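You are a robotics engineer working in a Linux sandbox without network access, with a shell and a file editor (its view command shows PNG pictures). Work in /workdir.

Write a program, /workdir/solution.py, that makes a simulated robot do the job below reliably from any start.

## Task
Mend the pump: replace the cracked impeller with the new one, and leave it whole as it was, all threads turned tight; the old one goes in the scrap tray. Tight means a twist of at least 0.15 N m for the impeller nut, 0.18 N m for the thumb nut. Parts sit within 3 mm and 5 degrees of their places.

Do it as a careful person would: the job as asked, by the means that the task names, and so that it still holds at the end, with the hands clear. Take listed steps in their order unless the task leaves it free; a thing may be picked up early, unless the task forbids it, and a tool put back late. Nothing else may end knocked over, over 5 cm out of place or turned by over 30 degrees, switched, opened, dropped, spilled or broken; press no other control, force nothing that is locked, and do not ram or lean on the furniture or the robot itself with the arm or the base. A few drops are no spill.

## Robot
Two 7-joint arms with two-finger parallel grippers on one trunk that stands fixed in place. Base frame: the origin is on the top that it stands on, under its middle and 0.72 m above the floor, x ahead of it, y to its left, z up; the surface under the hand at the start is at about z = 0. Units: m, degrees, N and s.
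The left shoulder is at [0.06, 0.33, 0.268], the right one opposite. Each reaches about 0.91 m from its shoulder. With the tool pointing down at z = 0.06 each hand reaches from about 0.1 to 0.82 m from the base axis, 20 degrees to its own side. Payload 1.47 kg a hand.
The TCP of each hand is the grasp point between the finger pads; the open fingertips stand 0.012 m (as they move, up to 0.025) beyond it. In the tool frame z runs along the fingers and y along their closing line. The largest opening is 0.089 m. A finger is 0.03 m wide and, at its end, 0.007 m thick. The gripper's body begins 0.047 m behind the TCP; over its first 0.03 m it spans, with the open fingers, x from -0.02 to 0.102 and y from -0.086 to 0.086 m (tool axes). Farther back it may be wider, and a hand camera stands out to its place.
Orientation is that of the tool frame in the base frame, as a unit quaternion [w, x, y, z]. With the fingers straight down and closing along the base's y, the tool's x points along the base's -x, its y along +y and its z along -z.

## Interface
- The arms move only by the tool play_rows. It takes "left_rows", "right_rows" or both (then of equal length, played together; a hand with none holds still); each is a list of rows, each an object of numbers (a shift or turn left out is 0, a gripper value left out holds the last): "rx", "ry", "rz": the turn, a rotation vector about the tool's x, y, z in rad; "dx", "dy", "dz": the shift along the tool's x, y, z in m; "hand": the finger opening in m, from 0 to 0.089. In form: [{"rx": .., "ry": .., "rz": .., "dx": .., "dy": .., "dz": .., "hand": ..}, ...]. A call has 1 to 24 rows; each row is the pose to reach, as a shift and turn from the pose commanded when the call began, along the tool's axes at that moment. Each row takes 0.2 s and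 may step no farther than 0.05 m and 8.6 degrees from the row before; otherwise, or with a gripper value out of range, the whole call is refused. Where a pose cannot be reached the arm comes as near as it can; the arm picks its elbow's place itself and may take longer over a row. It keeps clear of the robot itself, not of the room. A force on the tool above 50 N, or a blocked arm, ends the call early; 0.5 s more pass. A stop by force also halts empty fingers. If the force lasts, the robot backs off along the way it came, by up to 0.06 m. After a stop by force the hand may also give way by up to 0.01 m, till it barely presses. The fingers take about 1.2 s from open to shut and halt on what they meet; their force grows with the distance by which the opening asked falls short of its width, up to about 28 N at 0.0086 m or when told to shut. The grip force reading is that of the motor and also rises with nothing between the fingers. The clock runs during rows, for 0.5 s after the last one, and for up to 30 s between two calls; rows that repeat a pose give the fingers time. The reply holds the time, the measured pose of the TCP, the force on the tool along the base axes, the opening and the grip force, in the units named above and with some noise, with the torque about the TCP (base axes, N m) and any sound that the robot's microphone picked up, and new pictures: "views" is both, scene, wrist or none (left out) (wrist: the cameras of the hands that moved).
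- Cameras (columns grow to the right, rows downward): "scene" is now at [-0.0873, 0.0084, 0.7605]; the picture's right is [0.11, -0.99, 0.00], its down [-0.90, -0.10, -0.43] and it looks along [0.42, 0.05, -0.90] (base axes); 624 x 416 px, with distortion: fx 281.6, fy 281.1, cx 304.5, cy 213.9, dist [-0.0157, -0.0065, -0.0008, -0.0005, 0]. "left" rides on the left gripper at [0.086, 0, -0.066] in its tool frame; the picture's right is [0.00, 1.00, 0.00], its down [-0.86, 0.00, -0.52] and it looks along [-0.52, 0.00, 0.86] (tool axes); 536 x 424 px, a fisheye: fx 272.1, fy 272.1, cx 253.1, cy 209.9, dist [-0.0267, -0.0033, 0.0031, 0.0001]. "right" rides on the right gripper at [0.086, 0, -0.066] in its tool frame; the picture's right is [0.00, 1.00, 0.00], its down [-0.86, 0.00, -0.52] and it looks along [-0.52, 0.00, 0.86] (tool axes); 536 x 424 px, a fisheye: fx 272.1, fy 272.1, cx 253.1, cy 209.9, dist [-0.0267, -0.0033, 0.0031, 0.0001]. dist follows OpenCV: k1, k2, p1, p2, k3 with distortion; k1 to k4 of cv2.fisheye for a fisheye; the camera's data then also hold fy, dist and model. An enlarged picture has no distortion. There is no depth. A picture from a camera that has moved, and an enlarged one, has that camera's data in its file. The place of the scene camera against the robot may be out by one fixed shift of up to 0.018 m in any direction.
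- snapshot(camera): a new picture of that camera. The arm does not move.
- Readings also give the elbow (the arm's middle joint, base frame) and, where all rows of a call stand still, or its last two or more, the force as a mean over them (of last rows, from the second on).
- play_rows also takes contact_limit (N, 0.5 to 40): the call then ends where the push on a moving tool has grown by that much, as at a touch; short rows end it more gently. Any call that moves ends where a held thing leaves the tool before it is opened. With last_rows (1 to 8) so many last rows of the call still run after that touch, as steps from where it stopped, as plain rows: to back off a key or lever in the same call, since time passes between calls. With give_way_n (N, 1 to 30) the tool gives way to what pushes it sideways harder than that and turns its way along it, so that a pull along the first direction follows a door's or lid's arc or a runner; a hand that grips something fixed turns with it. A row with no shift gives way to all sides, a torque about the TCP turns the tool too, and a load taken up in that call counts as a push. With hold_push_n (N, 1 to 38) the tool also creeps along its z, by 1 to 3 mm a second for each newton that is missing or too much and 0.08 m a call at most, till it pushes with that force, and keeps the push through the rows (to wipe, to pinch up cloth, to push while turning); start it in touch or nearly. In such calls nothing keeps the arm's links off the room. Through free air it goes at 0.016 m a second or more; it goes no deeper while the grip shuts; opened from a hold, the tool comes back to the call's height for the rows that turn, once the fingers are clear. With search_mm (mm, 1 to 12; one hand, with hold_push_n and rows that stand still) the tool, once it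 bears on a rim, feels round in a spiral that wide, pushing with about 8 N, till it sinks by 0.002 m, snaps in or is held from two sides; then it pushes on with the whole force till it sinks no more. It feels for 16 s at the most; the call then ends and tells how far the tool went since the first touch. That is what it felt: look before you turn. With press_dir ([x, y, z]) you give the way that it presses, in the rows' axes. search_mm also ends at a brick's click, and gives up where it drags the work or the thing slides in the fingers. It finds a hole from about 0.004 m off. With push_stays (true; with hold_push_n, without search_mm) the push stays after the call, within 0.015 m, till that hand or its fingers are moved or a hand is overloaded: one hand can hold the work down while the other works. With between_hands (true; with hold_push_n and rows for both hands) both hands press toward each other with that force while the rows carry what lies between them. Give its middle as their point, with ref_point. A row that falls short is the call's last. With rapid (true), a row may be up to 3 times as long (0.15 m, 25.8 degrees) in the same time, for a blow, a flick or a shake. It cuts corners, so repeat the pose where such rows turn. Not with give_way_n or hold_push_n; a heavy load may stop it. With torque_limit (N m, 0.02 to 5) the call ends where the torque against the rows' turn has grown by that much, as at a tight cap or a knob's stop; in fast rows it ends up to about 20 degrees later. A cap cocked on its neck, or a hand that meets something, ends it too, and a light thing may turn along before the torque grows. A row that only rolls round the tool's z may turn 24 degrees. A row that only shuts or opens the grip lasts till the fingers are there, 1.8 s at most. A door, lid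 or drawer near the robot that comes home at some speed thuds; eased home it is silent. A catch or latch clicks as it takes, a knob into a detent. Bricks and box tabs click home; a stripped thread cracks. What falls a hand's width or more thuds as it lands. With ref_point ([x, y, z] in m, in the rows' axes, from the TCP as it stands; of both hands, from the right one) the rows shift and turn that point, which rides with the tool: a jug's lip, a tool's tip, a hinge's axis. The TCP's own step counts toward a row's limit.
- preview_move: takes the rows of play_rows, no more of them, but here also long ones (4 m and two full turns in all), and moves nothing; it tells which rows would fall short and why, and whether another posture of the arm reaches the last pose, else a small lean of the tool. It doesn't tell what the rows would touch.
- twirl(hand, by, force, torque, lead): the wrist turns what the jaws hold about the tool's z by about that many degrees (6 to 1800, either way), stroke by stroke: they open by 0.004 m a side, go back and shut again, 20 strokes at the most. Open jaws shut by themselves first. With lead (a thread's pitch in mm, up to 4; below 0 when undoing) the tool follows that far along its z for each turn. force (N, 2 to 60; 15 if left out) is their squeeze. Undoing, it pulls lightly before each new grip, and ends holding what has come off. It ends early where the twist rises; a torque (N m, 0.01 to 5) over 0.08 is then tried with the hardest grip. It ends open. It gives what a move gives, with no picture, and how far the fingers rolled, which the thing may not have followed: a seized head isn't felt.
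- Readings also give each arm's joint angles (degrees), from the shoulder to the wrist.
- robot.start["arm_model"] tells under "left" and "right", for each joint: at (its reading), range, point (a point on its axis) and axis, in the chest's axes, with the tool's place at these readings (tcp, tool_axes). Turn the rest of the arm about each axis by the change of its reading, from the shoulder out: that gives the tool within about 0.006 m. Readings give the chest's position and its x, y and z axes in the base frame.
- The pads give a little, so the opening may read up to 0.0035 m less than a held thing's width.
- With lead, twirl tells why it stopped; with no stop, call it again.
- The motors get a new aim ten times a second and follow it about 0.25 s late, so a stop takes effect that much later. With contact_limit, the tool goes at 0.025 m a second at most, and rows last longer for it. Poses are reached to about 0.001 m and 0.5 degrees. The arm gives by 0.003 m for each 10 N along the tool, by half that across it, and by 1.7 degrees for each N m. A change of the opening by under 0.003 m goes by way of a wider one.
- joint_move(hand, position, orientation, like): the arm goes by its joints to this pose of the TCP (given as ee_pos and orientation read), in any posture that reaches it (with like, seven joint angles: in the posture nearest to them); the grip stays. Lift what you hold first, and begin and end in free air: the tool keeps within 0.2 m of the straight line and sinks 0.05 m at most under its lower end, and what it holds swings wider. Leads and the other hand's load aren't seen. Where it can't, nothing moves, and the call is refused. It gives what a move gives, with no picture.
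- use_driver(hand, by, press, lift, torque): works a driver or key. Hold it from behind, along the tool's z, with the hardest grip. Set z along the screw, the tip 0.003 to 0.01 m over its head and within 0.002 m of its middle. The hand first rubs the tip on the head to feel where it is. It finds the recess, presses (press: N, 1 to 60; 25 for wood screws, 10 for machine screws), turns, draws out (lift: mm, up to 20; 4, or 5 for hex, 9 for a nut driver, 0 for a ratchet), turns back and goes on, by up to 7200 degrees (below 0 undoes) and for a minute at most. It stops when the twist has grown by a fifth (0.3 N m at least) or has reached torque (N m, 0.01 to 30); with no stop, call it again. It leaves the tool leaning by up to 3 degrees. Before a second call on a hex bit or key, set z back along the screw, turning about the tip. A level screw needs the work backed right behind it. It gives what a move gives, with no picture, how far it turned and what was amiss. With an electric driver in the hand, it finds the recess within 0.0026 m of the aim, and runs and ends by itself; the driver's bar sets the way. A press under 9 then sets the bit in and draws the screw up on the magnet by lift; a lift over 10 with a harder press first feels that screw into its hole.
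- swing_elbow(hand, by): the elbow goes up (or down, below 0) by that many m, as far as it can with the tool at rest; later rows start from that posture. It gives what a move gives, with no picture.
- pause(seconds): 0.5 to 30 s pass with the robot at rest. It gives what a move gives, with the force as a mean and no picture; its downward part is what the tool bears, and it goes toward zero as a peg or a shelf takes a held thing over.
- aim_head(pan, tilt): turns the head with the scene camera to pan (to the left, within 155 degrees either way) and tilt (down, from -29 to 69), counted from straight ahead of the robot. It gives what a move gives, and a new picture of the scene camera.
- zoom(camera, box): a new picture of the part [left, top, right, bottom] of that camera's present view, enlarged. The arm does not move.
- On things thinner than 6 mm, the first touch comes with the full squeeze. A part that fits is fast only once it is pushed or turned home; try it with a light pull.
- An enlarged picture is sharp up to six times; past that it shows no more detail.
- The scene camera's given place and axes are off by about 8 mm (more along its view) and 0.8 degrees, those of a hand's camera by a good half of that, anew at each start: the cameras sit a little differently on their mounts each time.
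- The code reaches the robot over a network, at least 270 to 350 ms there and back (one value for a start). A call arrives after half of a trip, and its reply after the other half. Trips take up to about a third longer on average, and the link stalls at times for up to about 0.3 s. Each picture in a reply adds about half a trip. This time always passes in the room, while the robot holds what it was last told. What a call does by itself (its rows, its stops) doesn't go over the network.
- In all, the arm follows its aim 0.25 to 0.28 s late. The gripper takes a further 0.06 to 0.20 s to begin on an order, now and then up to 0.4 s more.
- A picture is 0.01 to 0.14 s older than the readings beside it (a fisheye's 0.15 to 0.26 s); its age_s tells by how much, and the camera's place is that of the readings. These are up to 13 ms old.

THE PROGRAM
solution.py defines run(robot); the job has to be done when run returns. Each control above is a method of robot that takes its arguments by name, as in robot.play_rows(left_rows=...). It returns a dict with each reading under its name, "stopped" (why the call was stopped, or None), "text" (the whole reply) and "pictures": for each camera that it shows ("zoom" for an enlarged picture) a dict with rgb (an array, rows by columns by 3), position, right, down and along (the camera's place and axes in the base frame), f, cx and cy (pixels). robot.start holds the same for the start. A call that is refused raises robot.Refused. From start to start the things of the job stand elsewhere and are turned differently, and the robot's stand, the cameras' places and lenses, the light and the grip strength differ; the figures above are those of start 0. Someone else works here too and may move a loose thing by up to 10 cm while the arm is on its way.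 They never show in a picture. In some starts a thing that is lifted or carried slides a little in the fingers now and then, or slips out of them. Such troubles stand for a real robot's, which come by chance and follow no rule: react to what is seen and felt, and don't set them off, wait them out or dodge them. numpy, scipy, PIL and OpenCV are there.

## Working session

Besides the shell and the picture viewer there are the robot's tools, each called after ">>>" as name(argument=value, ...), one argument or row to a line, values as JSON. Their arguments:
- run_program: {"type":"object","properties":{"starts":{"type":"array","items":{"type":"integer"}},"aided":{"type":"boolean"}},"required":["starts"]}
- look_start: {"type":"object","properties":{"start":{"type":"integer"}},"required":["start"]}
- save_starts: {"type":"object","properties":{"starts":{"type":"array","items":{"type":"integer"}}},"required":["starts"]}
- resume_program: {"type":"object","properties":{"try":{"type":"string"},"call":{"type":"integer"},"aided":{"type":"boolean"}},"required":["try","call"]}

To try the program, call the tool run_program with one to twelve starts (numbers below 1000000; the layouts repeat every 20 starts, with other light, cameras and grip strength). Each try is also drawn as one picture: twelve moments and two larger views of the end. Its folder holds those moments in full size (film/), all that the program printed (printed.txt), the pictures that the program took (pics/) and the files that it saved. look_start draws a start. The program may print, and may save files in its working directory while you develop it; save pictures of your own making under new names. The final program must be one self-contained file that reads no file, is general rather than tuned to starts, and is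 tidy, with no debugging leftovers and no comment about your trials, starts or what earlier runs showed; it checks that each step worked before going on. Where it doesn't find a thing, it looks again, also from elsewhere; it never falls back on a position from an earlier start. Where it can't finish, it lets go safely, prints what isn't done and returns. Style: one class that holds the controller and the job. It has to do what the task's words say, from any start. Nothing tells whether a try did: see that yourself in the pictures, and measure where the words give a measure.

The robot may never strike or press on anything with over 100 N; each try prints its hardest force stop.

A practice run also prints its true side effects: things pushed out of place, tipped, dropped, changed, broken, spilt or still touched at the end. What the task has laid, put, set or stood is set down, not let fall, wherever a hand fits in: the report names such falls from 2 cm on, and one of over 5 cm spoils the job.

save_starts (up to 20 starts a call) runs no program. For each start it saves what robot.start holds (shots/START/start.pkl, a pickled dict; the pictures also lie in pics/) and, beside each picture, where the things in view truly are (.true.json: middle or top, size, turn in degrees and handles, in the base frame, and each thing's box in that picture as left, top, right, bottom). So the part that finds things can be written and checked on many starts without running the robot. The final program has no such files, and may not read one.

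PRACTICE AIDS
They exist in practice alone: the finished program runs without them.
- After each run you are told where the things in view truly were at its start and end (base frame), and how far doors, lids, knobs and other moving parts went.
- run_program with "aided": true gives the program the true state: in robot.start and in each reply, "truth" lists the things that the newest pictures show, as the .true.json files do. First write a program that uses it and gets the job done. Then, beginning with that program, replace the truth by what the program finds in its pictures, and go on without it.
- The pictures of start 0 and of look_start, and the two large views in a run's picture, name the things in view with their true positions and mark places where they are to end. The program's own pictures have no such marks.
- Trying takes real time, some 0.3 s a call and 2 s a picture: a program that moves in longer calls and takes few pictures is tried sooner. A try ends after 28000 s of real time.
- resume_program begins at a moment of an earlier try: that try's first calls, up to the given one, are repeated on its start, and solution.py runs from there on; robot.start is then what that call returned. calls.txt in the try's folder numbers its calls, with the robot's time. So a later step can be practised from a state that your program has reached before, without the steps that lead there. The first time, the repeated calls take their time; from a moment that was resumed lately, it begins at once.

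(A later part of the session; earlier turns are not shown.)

```bash
cd /workdir && sed -n 1,480p src/d_class.py
```

```text
def link_angles(reach, z):
    """Leans of upper arm and forearm from the upright that put the tool, pointing down, there."""
    wrist = np.array([z + WRIST_ABOVE - SHOULDER_Z, reach - WRIST_BEHIND])
    span = np.linalg.norm(wrist)
    cosines = (span**2 + LINKS**2 - LINKS[::-1]**2) / (2 * span * LINKS)
    return heading_of(wrist) + np.degrees(np.arccos(np.clip(cosines, -1, 1))) * [-1, 1]


def tool_frame(yaw, tilt=0):
    """Tool axes with the fingers down and the camera's side toward the heading yaw, then tilted so that it rises."""
    return turned([0, 0, yaw]) * [1, -1, -1] @ turned([0, tilt, 0])


def largest(mask):
    """The largest connected part of a mask."""
    labels = cv2.connectedComponents(mask)[1]
    return mask * (labels == 1 + np.bincount(labels.ravel(), minlength=2)[1:].argmax())


def cells(x, y):
    """Indices of the map's cells at those places."""
    return tuple(np.clip(np.rint((value - origin) / CELL).astype(int), 0, size - 1)
                 for value, origin, size in zip((x, y), GRID[0, 0], GRID.shape))


def unseen_heights(unseen):
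    """How tall the unseen cells of the bench may be. Their largest patch is the leaflet, which leans back."""
    labels = cv2.connectedComponents(cv2.morphologyEx(unseen, cv2.MORPH_OPEN, disc(3)))[1]
    wide = cv2.morphologyEx(unseen, cv2.MORPH_OPEN, disc(10)) * (labels > 0)

    def whole(cores):
        return cv2.dilate(np.isin(labels, labels[cores > 0]).astype(np.uint8), disc(4)) > 0

    heights = np.where(whole(wide), TALL, LOW)
    leaflet = largest(wide)
    if leaflet.any():
        _, sides, heading = cv2.minAreaRect(GRID[leaflet > 0, :2].astype(np.float32))
        depth = GRID[..., :2] @ unit(heading + 90 * (sides[0] > sides[1]))
        depth *= np.sign(depth[leaflet > 0].mean())
        slope = 0.025 * np.ceil((depth - depth[leaflet > 0].min()) / 0.012).clip(1) + 0.03
        if 0.35 < max(sides) and min(sides) < 0.32:
            heights = np.where(whole(leaflet), np.minimum(slope, TALL), heights)
    return heights


def new_part(name, shape, colour, seat_z, **more):
    return SimpleNamespace(name=name, shape=shape, colour=colour, seat=np.array([0, 0, seat_z, 0.0]), pose=None,
                           where="pump", askew=False, **SHAPES[shape], **more)


class PumpRepair:
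    """Takes the pump apart, swaps its impeller and builds it up again.

    A step that does not work raises RuntimeError, or LookupError where the arm has no way to go. Each part's
    `where` (pump, loose, hand, bench or lost) lets the step be taken up again from the state that it left.
    """

    def __init__(self, robot):
        self.robot = robot
        self.reading = dict(robot.start)
        self.hand = self.worker = self.helper = None
        self.raised = set()
        self.aim, self.yaw, self.tilt = np.zeros(3), 0.0, 0.0
        self.mounts = {}
        self.views = []
        self.bare = np.zeros(GRID.shape[:2], bool)
        self.heights = self.levels = self.room = None
        self.thumb_nuts = [new_part(f"{side} thumb nut", "thumb nut", "brass", 0.14, pitch=0.00125, twist=0.26)
                           for side in ("near", "far")]
        self.guard = new_part("guard", "guard", "blue", PUMP_TOP)
        self.cap_nut = new_part("impeller nut", "cap nut", "red", 0.11, pitch=0.001, twist=0.22)
        self.old = new_part("cracked impeller", "impeller", "tan", 0.08)
        self.new = new_part("new impeller", "impeller", "white", 0.08)
        self.tray = new_part("scrap tray", "tray", "orange", 0)
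        self.new.where = self.tray.where = "lost"
        self.things = [*self.thumb_nuts, self.guard, self.cap_nut, self.old, self.new, self.tray]

    # The job

    def run(self):
        steps = [("find the pump", self.survey, ()), ("measure the pump", self.calibrate, ()),
                 ("find the new impeller", self.visit, (self.new,))]
        steps += [(f"take off the {part.name}", self.remove, (part,))
                  for part in (*self.thumb_nuts, self.guard, self.cap_nut, self.old)]
        steps += [(f"fit the {part.name}", self.install, (part,))
                  for part in (self.new, self.cap_nut, self.guard, *self.thumb_nuts)]
        steps.append(("put the cracked impeller in the scrap tray", self.scrap, ()))
        while steps and self.attempt(*steps[0]):
            steps.pop(0)
        if not self.attempt("bring the hands clear", self.stand_clear, ()):
            steps.append(("bring the hands clear",))
        print("Not done: " + "; ".join(step[0] for step in steps) if steps else "The pump is mended.")

    def attempt(self, label, step, arguments):
        for _ in range(TRIES):
            try:
                self.back_off()
                step(*arguments)
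                print(f"Done: {label}")
                return True
            except (RuntimeError, LookupError) as trouble:
                print(f"Trouble in '{label}': {trouble}")
        return False

    def remove(self, part):
        if part.where in ("pump", "loose"):
            self.take_off(part)
        if part.where == "hand":
            self.lay_down(shared=part is self.old)
        else:
            self.visit(part)

    def install(self, part):
        if part.where == "loose":
            self.take_off(part)
        else:
            self.pick_up(part, self.worker)
        if hasattr(part, "pitch"):
            self.screw_on(part)
        else:
            self.slide_on(part)
        self.back_off()
        pose = self.locate(part, part.seat, 0.006, 15)
        if pose is None or np.linalg.norm(pose[:2] - part.seat[:2]) > 0.002 or abs(pose[3] - part.seat[3]) > 6:
            raise RuntimeError(f"the {part.name} does not sit in its place")
        part.where, part.pose = "pump", part.seat.copy()

    def scrap(self):
        if self.held:
            self.lay_down()
        self.visit(self.tray)
        self.pick_up(self.old, self.hand)
        self.visit(self.tray)
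        self.set_down(self.tray.pose[:2], TRAY_FLOOR)
        self.lift(0.05)
        pose = self.tray_pose()
        if pose is None or np.linalg.norm(pose[:2] - self.old.pose[:2]) > 0.03:
            raise RuntimeError("the cracked impeller is not seen in the tray")

    def stand_clear(self):
        if self.held:
            self.lay_down()
        self.raise_arms()

    # Readings

    @property
    def held(self):
        return next((part for part in self.things if part.where == "hand"), None)

    @property
    def tcp(self):
        return np.array(self.reading[self.hand + "_ee_pos"])

    @property
    def gap(self):
        return self.reading[self.hand + "_finger_gap"]

    @property
    def force(self):
        return np.array(self.reading[self.hand + "_ft_force"])

    @property
    def base(self):
        return BASES[self.hand]

    def tool_axes(self):
        return Rotation.from_quat(np.roll(self.reading[self.hand + "_orientation"], -1)).as_matrix()

    def command(self, name, **arguments):
        try:
            reply = getattr(self.robot, name)(**arguments)
        except self.robot.Refused as refusal:
            raise LookupError(f"{name} was refused: {refusal}") from refusal
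        self.reading.update(reply)
        return reply

    def note_stop(self):
        """After a move that ended early, take the measured pose for the commanded one."""
        x, y, _ = self.tool_axes().T
        self.aim, self.yaw = self.tcp, self.wrist_yaw(self.tcp, heading_of(y) + 90)
        if self.tilt:
            self.tilt = np.degrees(np.arcsin(x[2]))

    def check_hold(self, stopped):
        part = self.held
        if part and "left the tool" in (stopped or ""):
            self.feel()
        if part and self.gap < 0.008:
            part.where, part.pose = "lost", np.array([*self.tcp[:2], 0, 0])
            raise RuntimeError(f"the {part.name} is no longer between the fingers")

    def feel(self):
        """The mean force on the hand at rest."""
        self.command("pause", seconds=0.5)
        return self.force

    # Small moves

    def move(self, shift=(0, 0, 0), turn=0, tilt=0, grip=None, pace=0.02, turn_pace=22, about=None, **limits):
        """Set the fingers, then shift the tool (base axes) and tilt it or turn it, about itself or about a place.

        Tells whether a limit ended the move.
        """
        rows = [] if grip is None else [{"hand": grip}]
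        lever = np.zeros(3) if about is None else np.array([*(about - self.tcp[:2]), 0])
        count = int(np.ceil(max(np.linalg.norm(shift) / pace, abs(turn) / turn_pace, abs(tilt) / 6)))
        way = np.zeros(3)
        for share in np.linspace(0, 1, count + 1)[1:]:
            way = share * np.asarray(shift) + lever - turned([0, 0, share * turn]) @ lever
            row = [*(way @ tool_frame(self.yaw, self.tilt)), *(share * np.radians([tilt, -turn]))]
            rows.append(dict(zip(("dx", "dy", "dz", "ry", "rz"), map(float, row))))
        if not rows:
            return False
        reply = self.command("play_rows", **{self.hand + "_rows": rows}, **limits)
        self.aim, self.yaw, self.tilt = self.aim + way, self.yaw + turn, self.tilt + tilt
        stopped = reply["stopped"] or ("the arm fell short of its aim" if "out of reach" in reply["text"] else None)
        if stopped and "contact_limit" in limits and "measured" not in stopped:
            self.aim[2] = self.tcp[2]
        elif stopped:
            self.note_stop()
        self.check_hold(stopped)
        if stopped and (not limits or not reply["stopped"] or "blocked" in stopped):
            raise RuntimeError(stopped)
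        return bool(stopped)

    def lift(self, rise, **options):
        return self.move((0, 0, rise), **options)

    def lower(self, z, limit=5, pace=0.005):
        """Go down to z or to a touch; tells whether something was touched."""
        return self.lift(z - self.aim[2], pace=max(pace, abs(z - self.aim[2]) / 22), contact_limit=limit)

    def centre(self, place):
        """Bring the TCP over the place by its readings."""
        for _ in range(3):
            miss = place - self.tcp[:2]
            if np.linalg.norm(miss) < 0.0008:
                break
            self.move([*(0.6 * miss), 0])

    def back_off(self, least=0):
        """Let go of what is still on the pump, rise clear of whatever is under the hand, and point the tool down."""
        if self.hand is None or self.hand in self.raised:
            return
        grip = OPEN if not self.held and self.gap < 0.037 else None
        if self.tilt:
            self.lift(max(0.16 - self.aim[2], 0), grip=grip)
            self.move(tilt=-self.tilt)
        self.map_obstacles()
        z = self.free_height([*self.aim[:2], self.aim[2] + least - 0.012, self.yaw], 0) + 0.012
        self.lift(round(z - self.aim[2], 4), grip=grip, pace=0.015)

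    # Long moves

    def wrist_yaw(self, place, yaw=None, period=360):
        """The like of yaw that is nearest to the middle of the wrist's range at that place."""
        outward = heading_of(place[:2] - self.base)
        return outward if yaw is None else outward + wrap(yaw - outward, period)

    def joint_move(self, hand, position, axes, joints):
        mirror = -np.sign(BASES[hand][1])
        reply = self.command("joint_move", hand=hand, position=np.asarray(position).tolist(),
                             orientation=np.roll(Rotation.from_matrix(axes).as_quat(), 1).tolist(),
                             like=(joints * np.array([mirror, 1, mirror, 1, mirror, 1, mirror])).tolist())
        return reply["stopped"]

    def swing_to(self, pose):
        outward = self.wrist_yaw(pose)
        upper, fore = link_angles(np.linalg.norm(pose[:2] - self.base), pose[2]) - LINK_BENDS
        stopped = self.joint_move(self.hand, pose[:3], tool_frame(pose[3]),
                                  [outward, upper, 0, fore - upper, 0, 180 - fore, outward - pose[3]])
        self.raised.discard(self.hand)
        self.aim, self.yaw = np.array(pose[:3]), pose[3]
        if stopped:
            self.note_stop()
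        self.check_hold(stopped)
        if stopped:
            raise RuntimeError(stopped)

    def ready_pose(self):
        inward = -50 * np.sign(self.base[1])
        return np.array([*(self.base + 0.38 * unit(inward)), 0.42, inward])

    def raise_arms(self):
        """Stand both arms upright, out of each other's way and of the head's view."""
        if self.hand and self.hand not in self.raised:
            self.travel(self.ready_pose())
        for hand in sorted(set(BASES) - self.raised, key=lambda h: abs(self.reading[h + "_ee_pos"][1])):
            inward = -50 * np.sign(BASES[hand][1])
            stopped = self.joint_move(hand, [*(BASES[hand] + 0.28 * unit(inward)), 0.985],
                                      tool_frame(inward, 90), [inward, 0, 0, 10, 0, 80, 0])
            if stopped:
                raise RuntimeError(stopped)
            self.raised.add(hand)

    def use(self, hand):
        """Work with this arm from now on, with the other one raised."""
        if hand != self.hand:
            self.raise_arms()
            self.hand = hand
        if hand in self.raised:
            self.swing_to(self.ready_pose())

    def between(self, start, goal, shares):
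        """Poses (x, y, z, yaw) at those shares of the way that the joints take from one pose to another."""
        ends = [[self.wrist_yaw(pose), *link_angles(np.linalg.norm(pose[:2] - self.base), pose[2]), pose[3]]
                for pose in (start, goal)]
        way = ends[0] + np.outer(shares, np.subtract(ends[1], ends[0]))
        up, out = unit(way[:, 1:3]) @ LINKS
        places = self.base + ((out + WRIST_BEHIND) * unit(way[:, 0])).T
        return np.column_stack([places, up + SHOULDER_Z - WRIST_ABOVE, way[:, 3]])

    def travel(self, goal):
        """Go to a pose (x, y, z, yaw) by the lowest route that keeps clear of everything."""
        self.use(self.hand)
        self.map_obstacles()
        start, goal = np.array([*self.aim, self.yaw]), np.array(goal, float)
        routes = [[start, goal]]
        for height in np.arange(min(start[2], goal[2]) + 0.01, 0.48, 0.02):
            for shares in ((0.35, 0.65), (0, 0.65), (0.35, 1), (0, 1)):
                for yaw in (None, start[3], goal[3]):
                    stops = self.between(start, goal, shares)
                    stops[:, 2] = np.maximum(stops[:, 2], height)
                    stops[:, 3] = stops[:, 3] if yaw is None else yaw
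                    if all(abs(stop[3] - self.wrist_yaw(stop)) <= WRIST_LIMIT + 1 for stop in stops):
                        routes.append([start, *stops, goal])

        def room(route):
            legs = [self.between(a, b, np.linspace(0, 1, 20)) for a, b in zip(route, route[1:])]
            return self.clearance(np.concatenate(legs)).min()

        rooms = np.minimum([room(route) for route in routes], 0.02)
        if rooms.max() < min(0, *self.clearance(start)) - 0.003:
            raise LookupError("no clear way there is known")
        for stop in routes[np.argmax(rooms > rooms.max() - 0.004)][1:]:
            if np.abs(stop - [*self.aim, self.yaw]).max() > 1e-4:
                self.swing_to(stop)

    def travel_over(self, pose):
        """Go to the pose, or as little above it as there is room for; tells whether that was possible."""
        self.map_obstacles()
        reach = np.clip(np.linalg.norm(pose[:2] - self.base), *REACH)
        goal = np.array([*(self.base + reach * unit(self.wrist_yaw(pose))), *pose[2:]])
        goal[2] = self.free_height(goal, 0.008)
        if self.clearance(goal)[0] < 0.003:
            return False
        try:
            self.travel(goal)
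        except LookupError:
            return False
        return True

    # The room for the hand

    def map_obstacles(self, target=None):
        """For each level of height, work out how far each cell is from anything taller.

        A target is left out; and since the hand feels its way down to it, the pump is then drawn tightly.
        """
        heights = np.zeros(GRID.shape[:2])
        known = self.bare.copy()

        def add(middle, heading, half, radius, top, explains=0.0, wall=1):
            local = np.abs((GRID[..., :2] - middle) @ turned([0, 0, heading])[:2, :2])
            distance = np.linalg.norm(np.maximum(local - half, 0), axis=-1) - radius
            inside = (distance <= 0) & (distance > -wall)
            heights[inside] = np.maximum(heights[inside], top)
            known[distance <= explains] = True

        for base in BASES.values():
            add(base, 0, 0, 0.07, 0.19, 0.08)
        add((0, 0), 0, 0, 0.05, 0.06, 0.03)
        add((-0.015, 0), 0, (0.08, 0.015), 0.008, 0.11, 0.03)
        add((-0.04, 0), 0, (0.04, 0), 0.02, WALL, 0.03)
        if self.guard.pose is not None:
            pump = self.guard.seat[:2], self.guard.seat[3]
            add(*pump, (0.08, 0.06), 0.002, PUMP_TOP, 0.045)
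            add(*pump, (0.09, 0), 0.012, 0.015)
            add(*pump, (0, 0.07), 0.012, 0.015)
            if target is None:
                add(*pump, (STUD_OFFSET, 0), 0.016, 0.16)
                add(*pump, 0, 0.046, 0.16)
            for nut in self.thumb_nuts:
                add(nut.seat[:2], 0, 0, 0.009, 0.156)
        for thing in self.things:
            if thing.where in ("bench", "pump") and thing.pose is not None:
                self.bare[np.linalg.norm(GRID[..., :2] - thing.pose[:2], axis=-1) < thing.radius + 0.015] = True
                top = 0 if thing is target else thing.pose[2] + thing.height
                if thing is self.guard:
                    add(thing.pose[:2], 0, 0, 0.013, top)
                    top -= 0.019
                    add(thing.pose[:2], thing.pose[3], (STUD_OFFSET, 0), 0.016, top)
                add(thing.pose[:2], 0, 0, thing.radius, top, *((0.04, 0.025) if thing is self.tray else ()))
        known = largest(cv2.morphologyEx(known.astype(np.uint8), cv2.MORPH_OPEN, disc(2)))
        bench = cv2.fillConvexPoly(known.copy(), cv2.convexHull(cv2.findNonZero(known)), 1)
        unseen = cv2.morphologyEx(known, cv2.MORPH_CLOSE, disc(2)) < bench
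        heights[unseen] = unseen_heights(unseen.astype(np.uint8))[unseen]
        heights[cv2.erode(bench, disc(4)) == 0] = WALL
        self.heights, self.levels = heights, np.unique(heights)
        self.room = np.array([cv2.distanceTransform((heights <= level).astype(np.uint8), cv2.DIST_L2, 5)
                              for level in self.levels]) * CELL

    def clearance(self, poses, tilted=False):
        """The sideways room left round the hand, its wrist and its load at each pose (x, y, z, yaw)."""
        poses = np.atleast_2d(poses)
        discs = HAND_DISCS + TILTED_DISCS * tilted
        if self.held:
            discs.append((0, 0, -self.held.depth, 1.4 * self.held.extent if self.held.askew else self.held.radius))
        if self.held is self.guard:
            discs += [(*(side * STUD_OFFSET * unit(self.guard.turn)), -0.035, 0.018) for side in (1, -1)]
        discs = np.array(discs)
        places, yaws = poses[:, :1] + 1j * poses[:, 1:2], np.exp(1j * np.radians(poses[:, 3:]))
        wrists = places - WRIST_ABOVE * yaws * tilted
        outward = np.exp(1j * np.angle(wrists - complex(*self.base)))
        spots = np.hstack([places + yaws * (discs[:, :2] @ [1, 1j]), wrists + outward * (ARM_DISCS[:, :2] @ [1, 1j])])
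        discs = np.vstack([discs, ARM_DISCS - [0, 0, 0.14 * tilted, 0]])
        level = np.maximum(np.searchsorted(self.levels, poses[:, 2:3] + discs[:, 2] - 0.006) - 1, 0)
        return (self.room[(level, *cells(spots.real, spots.imag))] - discs[:, 3]).min(1)

    def free_height(self, pose, room):
        """The lowest height from the pose's upward at which the hand has that room, or else the most."""
        poses = pose + np.outer(np.arange(0, 0.25, 0.005), [0, 0, 1, 0])
        return poses[np.argmax(np.minimum(self.clearance(poses), room)), 2]

    def roomiest_yaw(self, place, z, yaws=None):
        """The yaw, of those given or of all, that leaves the hand most room at the place, and that room."""
        outward = self.wrist_yaw(place)
        turns = np.arange(-WRIST_RANGE, WRIST_RANGE + 1, 10) if yaws is None else wrap(np.subtract(yaws, outward))
        rooms = self.clearance([[*place[:2], z, outward + turn] for turn in turns]) - (np.abs(turns) > WRIST_LIMIT + 1)
        best = np.argmax(np.minimum(rooms, 0.04) - 5e-5 * np.abs(turns))
        return outward + turns[best], rooms[best]

    def turn_range(self, z):
        """The lowest and the highest yaw to which the hand can turn at the height z under its present place."""
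        ends = []
        for way in (-1, 1):
            turns = way * np.arange(10, WRIST_RANGE + 11 - way * (self.yaw - self.wrist_yaw(self.aim)), 10)
            rows = [{"dz": float(self.aim[2] - z), "rz": float(-np.radians(turn))} for turn in (0, *turns)]
            short = re.search(r"fall short: row (\d+)",
                              self.command("preview_move", **{self.hand + "_rows": rows[:24]})["text"])
            free = self.clearance([[*self.aim, self.yaw + turn] for turn in turns]) > 0.01
            count = min(int(short.group(1)) - 2 if short else 23, np.argmin([*free, False]))
            ends.append(self.yaw + way * 10 * max(count - 1, 0))
        if ends[1] - ends[0] < 60:
            raise RuntimeError("there is no room to turn the hand")
        return ends

    # Pictures

    def view_of(self, picture, camera):
        """A picture with its camera's place, corrected for how the camera really sits on its mount."""
        mount = self.mounts.get(camera, np.zeros(6))
        axes = np.column_stack([picture["right"], picture["down"], picture["along"]])
        return {"fy": picture["f"], **picture, "camera": camera, "axes": axes @ turned(mount[3:]),
                "position": picture["position"] + axes @ mount[:3] / 1000}

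    def wide_view(self, reply, camera):
        """A whole picture, with its tones counted from the bench's and with the arms that may block it."""
        view = self.view_of(reply["pictures"][camera], camera)
        tone = tones(view)
        near = (np.abs(GRID[..., :2] - [0.2, 0]) < [0.2, 0.24]).all(-1)
        bench = sample(tone, project(view, GRID[self.bare if self.bare.any() else near][::7]))
        bench = bench[bench[:, 0] > 3.8]
        view["tone"] = tone - (np.median(bench, 0) if len(bench) > 40 else np.float32([4.8, 0, 0]))
        view["arms"] = [([*base, z], 0.085) for base in BASES.values() for z in (0, 0.06, 0.12)]
        view["arms"] += [(ball, 0.13) for hand, base in BASES.items()
                         for ball in np.linspace([*base, SHOULDER_Z], self.reading[hand + "_elbow"], 4)]
        return view

    @staticmethod
    def unblocked(view, points):
        rays = points - view["position"]
        rays = rays / np.linalg.norm(rays, axis=-1, keepdims=True)
        balls = np.array([ball for ball, _ in view["arms"]]) - view["position"]
        radii = np.array([radius for _, radius in view["arms"]])
        return (rays @ balls.T < np.sqrt(np.maximum((balls**2).sum(1) - radii**2, 0))).all(-1)

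    def note_bench(self, view):
        """Mark the cells where the picture shows the bare bench; its rim is taken from the head's pictures alone."""
```

```bash
cd /workdir && sed -n 481,1000p src/d_class.py
```

```text
        mask = coloured(cv2.GaussianBlur(view["tone"], (0, 0), 1), "bench").astype(np.uint8)
        seen = sample(cv2.morphologyEx(mask, cv2.MORPH_OPEN, disc(2)), project(view, GRID)) > 0
        if view["camera"] != "scene":
            steep = np.linalg.norm(GRID - view["position"], axis=-1) < 1.8 * view["position"][2]
            seen &= steep & (self.heights < WALL)
        self.bare |= seen & self.unblocked(view, GRID)
        return view

    def head_views(self):
        self.raise_arms()
        for pan in (-50, 50, 0):
            yield self.wide_view(self.command("aim_head", pan=pan, tilt=62), "scene")

    def hand_view(self):
        return self.note_bench(self.wide_view(self.command("snapshot", camera=self.hand), self.hand))

    def views_from_above(self, place):
        hand = self.hand
        for turn in (-120, 0, 120):
            self.use(hand)
            if self.travel_over([*place, 0.42, self.wrist_yaw(place) + turn]):
                yield self.hand_view()

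    def close_picture(self, middle, radius):
        """An enlarged picture from the hand's camera of what lies round a point."""
        axes = self.tool_axes()
        right, down, along = CAMERA_AXES @ axes.T
        lens = self.robot.start["pictures"][self.hand]
        view = self.view_of({**lens, "position": self.tcp + axes @ CAMERA_PLACE,
                             "right": right, "down": down, "along": along}, self.hand)
        corners = project(view, middle + radius * np.vstack([view["axes"].T, -view["axes"].T]))
        size = np.array(lens["rgb"].shape[1::-1])
        half = np.clip(np.ptp(corners, axis=0).max() / 2, 30, size[1] / 2)
        centre = np.clip((corners.max(0) + corners.min(0)) / 2, half, size - half)
        box = np.rint([*(centre - half), *(centre + half)]).astype(int).tolist()
        return self.command("zoom", camera=self.hand, box=box)["pictures"]["zoom"]

    def trace(self, part, guess, reach, sweep=0):
        """Look closely for an upright part. Gives the picture, the pixel of its top and its fitted pose, or None."""
        top = np.array([0, 0, part.face])
        picture = self.close_picture(guess[:3] + 0.8 * top, part.extent + reach + 0.004)
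        view = self.view_of(picture, self.hand)
        pose, share = fit_outline(view, part.shape, guess, reach, sweep)
        rise, lean = (0.003, 7) if self.hand in self.mounts else (0.025, 12)
        if share < part.match or abs(pose[2] - guess[2]) > rise or np.hypot(*pose[4:]) > lean:
            return None
        return picture, project(view, pose[:3] + top), pose

    def locate(self, part, guess, reach, sweep=0):
        """The pose (x, y, z, turn) of a part that stands upright at the guess's height, or None."""
        traced = self.trace(part, guess, reach, sweep)
        if traced is None:
            return None
        picture, pixel, pose = traced
        place = on_plane(self.view_of(picture, self.hand), pixel, guess[2] + part.face)
        return np.array([*place[:2], guess[2], pose[3]])

    # Finding things

    def set_pump(self, studs):
        """Work out where each part belongs from the places of the near and the far stud."""
        for part in self.things[:-1]:
            part.seat[[0, 1, 3]] = *studs.mean(0), heading_of(studs[1] - studs[0])
        for nut, stud in zip(self.thumb_nuts, studs):
            nut.seat[:2] = stud
        for part in self.things:
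            if part.where == "pump":
                part.pose = part.seat.copy()

    def survey(self):
        self.views = [self.note_bench(view) for view in self.head_views()]
        sights = [studs for studs in map(pump_in, self.views) if studs is not None]
        for hand in BASES:
            if not sights:
                self.use(hand)
                sights = [studs for studs in map(pump_in, self.views_from_above(self.ready_pose()[:2]))
                          if studs is not None]
        if not sights:
            raise RuntimeError("no pump is seen")
        studs = sights[-1]
        self.helper, self.worker = sorted(BASES, key=lambda hand: np.linalg.norm(studs.mean(0) - BASES[hand]))
        self.set_pump(studs[np.argsort(np.linalg.norm(studs - BASES[self.worker], axis=1))])

    def calibrate(self):
        """From views of the thumb nuts from all sides, find the studs and how the hand's camera really sits."""
        self.use(self.worker)
        middle, line = self.guard.seat[:2].copy(), self.wrist_yaw(self.guard.seat, self.guard.seat[3], 180)
        studs = np.array([nut.seat[:2] for nut in self.thumb_nuts])
        sights = []
        for shift, z, turn in ((0, 0.32, 0), (0, 0.22, 90), (0.03, 0.21, 45), (-0.03, 0.21, -45), (0, 0.22, -90)):
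            place = studs.mean(0) + shift * unit(line)
            self.map_obstacles()
            yaw, room = self.roomiest_yaw(place, z, line + turn + np.array([0, 15, 30]) * np.sign(turn))
            if room < 0.01:
                continue
            self.travel([*place, z, yaw])
            for k, nut in enumerate(self.thumb_nuts):
                reach = 0.016 if any(sight[0] == k for sight in sights) else 0.04
                traced = self.trace(nut, np.array([*studs[k], *nut.seat[2:]]), reach)
                if traced:
                    sights.append((k, *traced[:2]))
                    studs[k] = on_plane(self.view_of(traced[0], self.hand), traced[1], STUD_NUT_TOP)[:2]

        def misses(unknown):
            self.mounts[self.hand] = unknown[:6]
            return np.concatenate([on_plane(self.view_of(picture, self.hand), pixel, STUD_NUT_TOP)[:2] * 1000
                                   - unknown[6:].reshape(2, 2)[k] for k, picture, pixel in sights])

        if len(sights) < 6:
            raise RuntimeError("the thumb nuts are not seen clearly")
        unknown = least_squares(lambda u: np.r_[2 * np.arcsinh(misses(u) / 0.3), u[:3] / 5, u[3:6] / 0.5],
                                np.r_[np.zeros(6), studs.ravel() * 1000]).x
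        studs = unknown[6:].reshape(2, 2) / 1000
        if (np.percentile(np.abs(misses(unknown)), 80) > 0.6
                or abs(np.linalg.norm(studs[1] - studs[0]) - 2 * STUD_OFFSET) > 0.0015):
            del self.mounts[self.hand]
            raise RuntimeError("the views of the thumb nuts disagree")
        self.set_pump(studs)
        self.bare[:] = False
        for view in self.views:
            view["position"] = view["position"] + [*(studs.mean(0) - middle), 0]
            self.note_bench(view)
        self.views = [*self.views_from_above(studs.mean(0)), *self.views]
        self.map_obstacles()
        for thing in (self.new, self.tray):
            seen = [patch for view in self.views for patch in self.candidates(view, thing)
                    if thing is self.tray or three_bladed(patch)]
            if seen:
                thing.where, thing.pose = "bench", np.array([*seen[0].place[:2], 0, 0])

    def candidates(self, view, thing):
        """Patches of the picture that may be the thing, on the bench or on the pump; the likeliest come first."""
        found = [patch for patch in patches(view, thing.colour, 0.6 * thing.height, thing.patch)
                 if patch.on_bench > 0.35]
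        if thing is not self.tray:
            found = [patch for patch in found if self.heights[cells(*patch.place[:2])] < 0.2]
        if thing is not self.tray and thing.pose is not None:
            found += [patch for z, holder in ((0.11, self.guard.seat), (0.02, self.tray.pose)) if holder is not None
                      for patch in patches(view, thing.colour, z, thing.patch)
                      if np.linalg.norm(patch.place[:2] - holder[:2]) < 0.12]
        twins = [other for other in self.things
                 if other is not thing and other.colour == thing.colour and other.where in ("bench", "pump")]
        found = [patch for patch in found if self.unblocked(view, patch.place) and all(
            np.linalg.norm(on_plane(view, patch.pixel, twin.pose[2] + 0.012)[:2] - twin.pose[:2]) > 0.02
            for twin in twins)]
        return sorted(found, key=lambda patch: (
            thing is self.new and not three_bladed(patch),
            -patch.on_bench if thing.pose is None else np.linalg.norm(patch.place[:2] - thing.pose[:2])))

    def search_views(self):
        """Ever more pictures to look for a thing in: from where the hand is, from the head, then from all over."""
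        if self.hand not in self.raised:
            hand, place = self.hand, self.aim[:2]
            yield self.hand_view()
            self.use(hand)
            yield from self.views_from_above(place)
        if not self.held:
            yield from list(self.head_views())[::-1]
            for hand, heading in itertools.product((self.worker, self.helper), (50, 80, 10, -40)):
                self.use(hand)
                yield from self.views_from_above(self.base + 0.36 * unit(-heading * np.sign(self.base[1])))

    def hands_for(self, place, first, slack=0.0):
        """Work with each arm in turn that reaches the place, with empty fingers out of its camera's way."""
        for hand in [self.hand] if self.held else sorted(BASES, key=lambda other: other != first):
            if REACH[0] - slack < np.linalg.norm(place[:2] - BASES[hand]) < REACH[1]:
                self.use(hand)
                if not self.held and self.gap < WIDE - 0.005:
                    self.move(grip=WIDE)
                yield hand

    def tray_pose(self):
        seen = patches(self.hand_view(), "orange", 0.025, self.tray.patch)
        return np.array([*seen[0].place[:2], 0, 0]) if seen else None

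    def hover(self, thing, hand):
        """Bring a hand, this one if it can, over the thing so that it could go down to it."""
        for _ in self.hands_for(thing.pose, hand):
            round_about = self.wrist_yaw(thing.pose) + np.arange(-WRIST_RANGE, WRIST_RANGE + 1, 10)
            along_ears = [thing.pose[3] + np.array([0, 180])] * (thing is self.guard)
            for yaws in (*along_ears, round_about, *np.array_split(round_about, 5)):
                self.map_obstacles(thing)
                yaw, room = self.roomiest_yaw(thing.pose, thing.depth, yaws)
                if room > 0.015 * (len(yaws) == 2) and self.travel_over([*thing.pose[:2], thing.depth + 0.06, yaw]):
                    return True
        return False

    def approach(self, thing, hand):
        """Stop over a thing and take its pose closely. Tells whether it stands upright about where it was thought to."""
        for _ in range(3):
            if thing.where != "bench" or not self.hover(thing, hand):
                break
            pose = self.tray_pose() if thing is self.tray else self.locate(thing, thing.pose, 0.025, thing.period // 2)
            if pose is None:
                break
            change, thing.pose = pose - thing.pose, pose
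            if np.linalg.norm(change[:2]) < 0.012 and (thing is not self.guard or abs(change[3]) < 15):
                return True
        thing.where = "lost"
        return False

    def inspect(self, thing, place):
        """From views on all sides of the place, find how a thing lies: its foot's middle and its axes, or None."""
        for _ in self.hands_for(place, self.worker, slack=0.05):
            looks, seen = 0, []
            for turn in (-140, -70, 0, 70, 140)[::1 if self.yaw < self.wrist_yaw(place) else -1]:
                yaw = self.wrist_yaw(place) + turn
                if not self.travel_over([*(place[:2] + 0.025 * unit(yaw)), place[2] + 0.07 + thing.extent, yaw]):
                    continue
                looks, view = looks + 1, self.hand_view()
                misses = [(np.linalg.norm(on_plane(view, patch.pixel, place[2]) - place), patch)
                          for patch in self.candidates(view, thing)]
                miss, patch = min(misses, key=lambda pair: pair[0], default=(1, None))
                seen += [patch] * int(miss < 0.08)
                if len(seen) > 1:
                    place = meeting_point([patch.view for patch in seen], [patch.pixel for patch in seen])
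                    if not -0.02 < place[2] < 0.22:
                        return None
            if len(seen) > 1:
                foot, axes, score = fit_solid(seen, thing.shape, [self.floor_at(place), PUMP_TOP, thing.seat[2]])
                return (foot, axes) if score > 0.62 else None
            if looks > 2:
                break
        return None

    def floor_at(self, place):
        in_tray = self.tray.where == "bench" and np.linalg.norm(place[:2] - self.tray.pose[:2]) < 0.05
        return TRAY_FLOOR * in_tray

    def find(self, thing):
        """Search for a thing that is not where it was: its foot's middle and its axes."""
        tried = []
        for patch in (patch for view in self.search_views() for patch in self.candidates(view, thing)):
            if all(np.linalg.norm(patch.place - place) > 0.025 for place in tried):
                tried.append(patch.place)
                lie = self.inspect(thing, patch.place)
                if lie:
                    return lie
        raise RuntimeError(f"the {thing.name} is not found")

    def visit(self, thing, hand=None):
        """Find a thing wherever it is by now, have it stand upright on the bench, and stop over it."""
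        for _ in range(5):
            if self.approach(thing, hand or self.worker):
                return
            foot, axes = self.find(thing)
            thing.pose = np.array([*foot[:2], self.floor_at(foot), heading_of(axes[:, 0])])
            thing.where = "bench" if thing is self.tray or (axes[2, 2] > 0.9 and foot[2] < 0.015) else "lost"
            if self.approach(thing, hand or self.worker):
                return
            if thing is not self.tray:
                self.rescue(thing, foot, axes)
        raise RuntimeError(f"the {thing.name} does not stand where a hand can get at it")

    # Handling parts

    def grasp(self, part, tcp=None, opening=None):
        """Go down round the part from above and shut the fingers on it, by default where it is held upright."""
        part.askew = tcp is not None
        tcp = tcp if part.askew else part.pose[:3] + [0, 0, part.depth]
        opening = opening or part.width + (0.016 if self.hand in self.mounts else 0.026)
        self.move([*(tcp[:2] - self.aim[:2]), 0], grip=opening)
        if self.lower(tcp[2]) and self.tcp[2] > tcp[2] + (0.006 if part.askew else 0.002):
            raise RuntimeError(f"the fingers met something on their way to the {part.name}")
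        self.centre(tcp[:2])
        self.move(grip=0)
        if self.gap < 0.008 or (not part.askew and abs(self.gap - part.width) > 0.004):
            raise RuntimeError(f"the fingers did not close on the {part.name}")

    def take(self, part):
        """Note that the part is in the hand, and lift it clear."""
        part.where, part.turn = "hand", part.pose[3] - self.yaw
        self.back_off(least=0.02)

    def draw_out(self, part):
        """Pull the gripped part up by feel, giving way wherever it binds."""
        top = self.aim[2] + 0.03
        for _ in range(4):
            if not self.lift(top - self.aim[2], pace=0.005, contact_limit=14):
                return
            self.give_way(self.feel())
        raise RuntimeError(f"the {part.name} does not come off")

    def pick_up(self, part, hand):
        """Get the part into this hand; where only the other hand gets at it, that one passes it by way of the bench."""
        for _ in range(2):
            if self.held:
                self.lay_down(shared=self.hand != hand)
            self.visit(part, hand)
            self.grasp(part)
            self.take(part)
            if self.hand == hand:
                return
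        raise RuntimeError(f"the {hand} hand cannot get at the {part.name}")

    def rescue(self, part, foot, axes):
        """Pick up a part that lies askew or on the pump, and set it on the bench as upright as the wrist can."""
        lean, heading = np.degrees(np.arccos(axes[2, 2].clip(-1, 1))), heading_of(axes[:, 2])
        hold, opening = part.depth - 0.016, part.width + 0.02
        if part.shape == "impeller" and lean > 60:
            hold, opening = 0.0095, WIDEST
        elif part is self.guard:
            hold += 0.011 * np.sin(np.radians(lean))
        tcp = foot + hold * axes[:, 2] + [0, 0, 0.016 if opening < WIDEST else 0.005]
        tcp[2] = max(tcp[2], 0.028)
        for _ in self.hands_for(tcp, self.worker):
            yaws = self.wrist_yaw(tcp) + np.arange(-WRIST_LIMIT, WRIST_LIMIT + 1, 3)
            poses = np.array([[*(tcp[:2] + shift * unit(yaw)), tcp[2], yaw]
                              for yaw in yaws for shift in (0, 0.007, -0.007)])
            self.map_obstacles(part)
            rooms = self.clearance(poses)
            aside = np.abs(wrap(poses[:, 3] - heading)) * (15 < lean < 165)
            best = np.argmax(np.minimum(rooms, 0.003) + 0.01 * np.minimum(rooms, 0.03) - 1e-5 * aside
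                             - 5e-5 * np.minimum(aside, 180 - aside) - 0.3 * np.linalg.norm(poses[:, :3] - tcp, axis=1))
            if rooms[best] > -0.015 and self.travel_over(poses[best] + [0, 0, 0.03 + part.extent, 0]):
                break
        else:
            raise RuntimeError(f"the {part.name} lies where no hand fits in")
        part.pose = np.array([*foot, heading])
        self.grasp(part, poses[best, :3], opening)
        self.draw_out(part)
        self.take(part)
        righting = lean > 30 and aside[best] < 30 and self.hand == self.worker
        self.lay_down(self.hand != self.worker, min(lean, MOST_TILT) * righting)

    def free_spot(self, shared=False, tilted=False):
        """A pose at which the held part can be set on the bench; a shared spot is in reach of both arms."""
        self.map_obstacles()
        part, places = self.held, GRID[::4, ::4, :2].reshape(-1, 2)
        own, other = (np.linalg.norm(places - self.base * [1, side], axis=1) for side in (1, -1))
        places = places[(places[:, 0] > (0.05 if tilted else 0.15)) & (own > (0.23 if tilted else 0.27)) & (own < 0.6)
                        & (other > 0.27) & (other < (0.62 if shared else 2))]
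        z = 0.08 + part.extent if tilted else part.depth
        poses = np.array([[*place, z, self.wrist_yaw(place) + side * turn]
                          for place in places for turn in range(60 if tilted else 0, 151, 15) for side in (1, -1)
                          if tilted or not part.askew or abs(wrap(side * turn + part.turn)) < 130])
        if tilted:
            wrists = np.linalg.norm(poses[:, :2] - WRIST_ABOVE * unit(poses[:, 3]).T - self.base, axis=1)
            poses = poses[(wrists > 0.22) & (wrists < 0.58)]
        rooms = self.clearance(poses, tilted)
        if part.askew and not tilted:
            # The next grip has to be along the part's axis.
            rooms = np.minimum(rooms, self.clearance(poses + [0, 0, 0, part.turn]))
        best = np.argmax(np.minimum(rooms, 0.015) + np.minimum(rooms, 0.045) - 1e-5 * np.abs(poses[:, 3] - self.yaw)
                         - 0.08 * np.linalg.norm(poses[:, :2] - self.aim[:2], axis=1))
        if rooms[best] < 0.003:
            raise RuntimeError("there is no free spot on the bench")
        return poses[best]

    def lay_down(self, shared=False, tilt=0):
        spot = self.free_spot(shared, bool(tilt))
        self.travel(spot + [0, 0, 0 if tilt else 0.04, 0])
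        self.move(tilt=tilt)
        self.set_down(spot[:2], 0)

    def set_down(self, place, floor):
        part = self.held
        self.move([*(place - self.aim[:2]), 0])
        if not self.lower(floor + 0.015, 4) or self.tcp[2] > floor + part.depth + (0.012 if floor else 0.035):
            self.bare[np.linalg.norm(GRID[..., :2] - place, axis=-1) < 0.03] = False
            raise RuntimeError(f"the {part.name} did not come down on a free surface")
        part.where, part.pose = "lost" if part.askew else "bench", np.array([*place, floor, self.yaw + part.turn])
        self.lift(0.06, grip=min(self.gap + 0.018, WIDEST))
        if part.askew:
            self.back_off()
            return
        pose = self.locate(part, part.pose, 0.012, 20)
        if pose is None:
            raise RuntimeError(f"the {part.name} is not seen standing where it was set down")
        part.pose = pose

    def over_seat(self, part):
        """Bring the hand over the part's place on the pump, turned so that a held part is the right way round."""
        self.use(self.worker)
        self.map_obstacles()
        z = 0.18 + part.depth if self.held else 0.22
        if hasattr(part, "pitch"):
            yaws = part.stroke[1:] if self.held else None
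        elif self.held:
            yaws = part.seat[3] - part.turn + np.arange(0, 360, part.period)
            if part is not self.guard:
                yaws = yaws[np.abs(wrap(yaws - self.guard.seat[3], 180)) < 62]
        else:
            yaws = self.guard.seat[3] + np.array([0, 180])
        self.travel([*part.seat[:2], z, self.roomiest_yaw(part.seat, z, yaws)[0]])

    def take_off(self, part):
        self.over_seat(part)
        if part.where == "pump":
            self.move(grip=WIDE)
            pose = self.locate(part, part.seat, 0.005, 60 if part is self.old else 10)
            if pose is None:
                raise RuntimeError(f"the {part.name} is not seen on the pump")
            if part is self.old:
                self.new.seat[3] = part.pose[3] = part.seat[3] + 60 * np.rint((pose[3] - part.seat[3]) / 60)
        if hasattr(part, "pitch"):
            self.unscrew(part)
        else:
            self.grasp(part)
            part.where = "loose"
            self.draw_out(part)
        self.take(part)

    def give_way(self, force):
        """Shift the hand sideways to where the force pushes it."""
        self.move([*np.clip(force[:2] * 0.00015, -0.0015, 0.0015), 0])

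    def line_up(self, part):
        """See how the held part sits in the fingers, and bring it just over its seat, the right way round."""
        self.over_seat(part)
        traced = self.trace(part, np.array([*(self.tcp - [0, 0, part.depth]), self.yaw + part.turn]), 0.006, 15)
        # The fingers centre the part between them; it can only be off along their width.
        offset = (traced[2][:2] - self.tcp[:2]) @ unit(self.yaw) if traced else np.inf
        if abs(offset) > 0.005:
            raise RuntimeError(f"the {part.name} sits badly in the fingers")
        place = part.seat[:2] - offset * unit(self.yaw)
        turn = 0 if hasattr(part, "pitch") else wrap(part.seat[3] - traced[2][3], 60)
        self.move([*place, part.seat[2] + part.depth + part.entry + 0.018] - self.aim, turn, turn_pace=8)

    def slide_on(self, part):
        """Lower the impeller on to its shaft, or the guard on to its studs, and let go once it is home."""
        self.line_up(part)
        home, rest = part.seat[2] + part.depth, self.force
        for wiggle in (0, 0, 3, -6, 3, 0):
            self.lower(home - 0.005, 8, 0.004)
            part.pose = np.array([*part.seat[:2], self.tcp[2] - part.depth, part.seat[3]])
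            if self.tcp[2] < home + 0.002:
                break
            self.lift(-0.0015)
            force = self.feel() - rest
            self.lift(0.0045)
            self.give_way(force)
            self.move(turn=wiggle * (0.3 if part is self.guard else 1))
        else:
            raise RuntimeError(f"the {part.name} does not go home")
        part.where = "loose"

    # Threads

    def on_thread(self, rest):
        """Whether a light pull on the gripped nut is resisted."""
        for rise in (0.003, 0.002, 0.002):
            self.lift(rise)
            if self.force[2] - rest[2] < -4:
                return True
        return False

    def unscrew(self, nut):
        """Undo a nut stroke by stroke; ends gripping it, free of its thread."""
        low, high = nut.stroke = self.turn_range(nut.seat[2] + nut.depth)
        rest = self.feel()
        self.move(turn=low - self.yaw)
        self.grasp(nut)
        nut.where = "loose"
        for _ in range(int(MOST_TURNS * 360 / (high - low))):
            rise = nut.pitch * (high - low) / 360
            self.move((0, 0, rise), high - low, grip=0)
            nut.pose[2] += rise
            if abs(self.gap - nut.width) > 0.004:
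                nut.where = "lost"
                raise RuntimeError(f"the {nut.name} is no longer between the fingers")
            if nut.pose[2] > nut.seat[2] + nut.entry / 2 and not self.on_thread(rest):
                return
            self.move((0, 0, nut.pose[2] + nut.depth - self.aim[2]), low - high, grip=nut.width + 0.012)
        raise RuntimeError(f"the {nut.name} does not come off")

    def feel_in(self):
        """Press the held nut on the end of its thread and feel round till it drops over it."""
        reply = self.command("play_rows", **{self.hand + "_rows": [{"dz": 0}] * 3}, hold_push_n=8, search_mm=3)
        self.note_stop()
        self.check_hold(reply["stopped"])

    def start_thread(self, nut):
        """Set the held nut on its thread and turn it till a light pull no longer takes it off."""
        self.line_up(nut)
        (low, high), rest, axis = nut.stroke, self.force, nut.seat[:2]
        entry = nut.seat[2] + nut.depth + nut.entry
        for tries in range(4):
            self.move(turn=high - self.yaw, about=axis)
            if not self.lower(entry - 0.008, 6, 0.003):
                raise RuntimeError(f"the {nut.name} did not meet its thread")
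            if tries or self.tcp[2] > entry + 0.0015:
                self.feel_in()
            fall = 0.001 + nut.pitch * (high - low) / 360
            self.move((0, 0, -fall), low - self.yaw, about=axis, torque_limit=0.1)
            nut.pose = np.array([*axis, self.tcp[2] - nut.depth, 0])
            if self.on_thread(rest):
                nut.where = "loose"
                return
        raise RuntimeError(f"the {nut.name} does not start on its thread")

    def screw_on(self, nut):
        """Start the held nut on its thread, run it down and turn it tight."""
        self.start_thread(nut)
        low, high = nut.stroke
        self.move(grip=nut.width + 0.012)
        self.swing_to(np.array([*nut.seat[:2], nut.pose[2] + nut.depth, self.yaw]))
        for _ in range(int(MOST_TURNS * 360 / (high - low))):
            z = max(nut.pose[2], nut.seat[2]) + nut.depth
            self.move((0, 0, z - self.aim[2]), high - self.yaw, grip=nut.width + 0.012)
            fall = min(nut.pitch * (high - low) / 360, z - nut.depth - nut.seat[2])
            stopped = self.move((0, 0, -fall), low - high, grip=nut.width - 0.004, torque_limit=SEATED_TWIST)
            left = nut.pose[2] - nut.seat[2] - nut.pitch * (high - self.yaw) / 360
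            nut.pose[2] = nut.seat[2] + max(left, -0.002)
            if left < (0.003 if stopped else -0.002) and self.tighten(nut):
                return
        raise RuntimeError(f"the {nut.name} does not come tight")

    def tighten(self, nut):
        """Turn the nut slowly with the hardest grip; then tell whether, gripped anew, it withstands its twist."""
        low, high = nut.stroke
        for twist, turn in ((MOST_TWIST, 60), (nut.twist, 45)):
            self.move(grip=nut.width + 0.012)
            self.swing_to(np.array([*nut.seat[:2], nut.seat[2] + nut.depth, (low + high + turn) / 2]))
            withstood = self.move(turn=-turn, grip=0, turn_pace=3, torque_limit=twist)
        return withstood


def run(robot):
    PumpRepair(robot).run()
```

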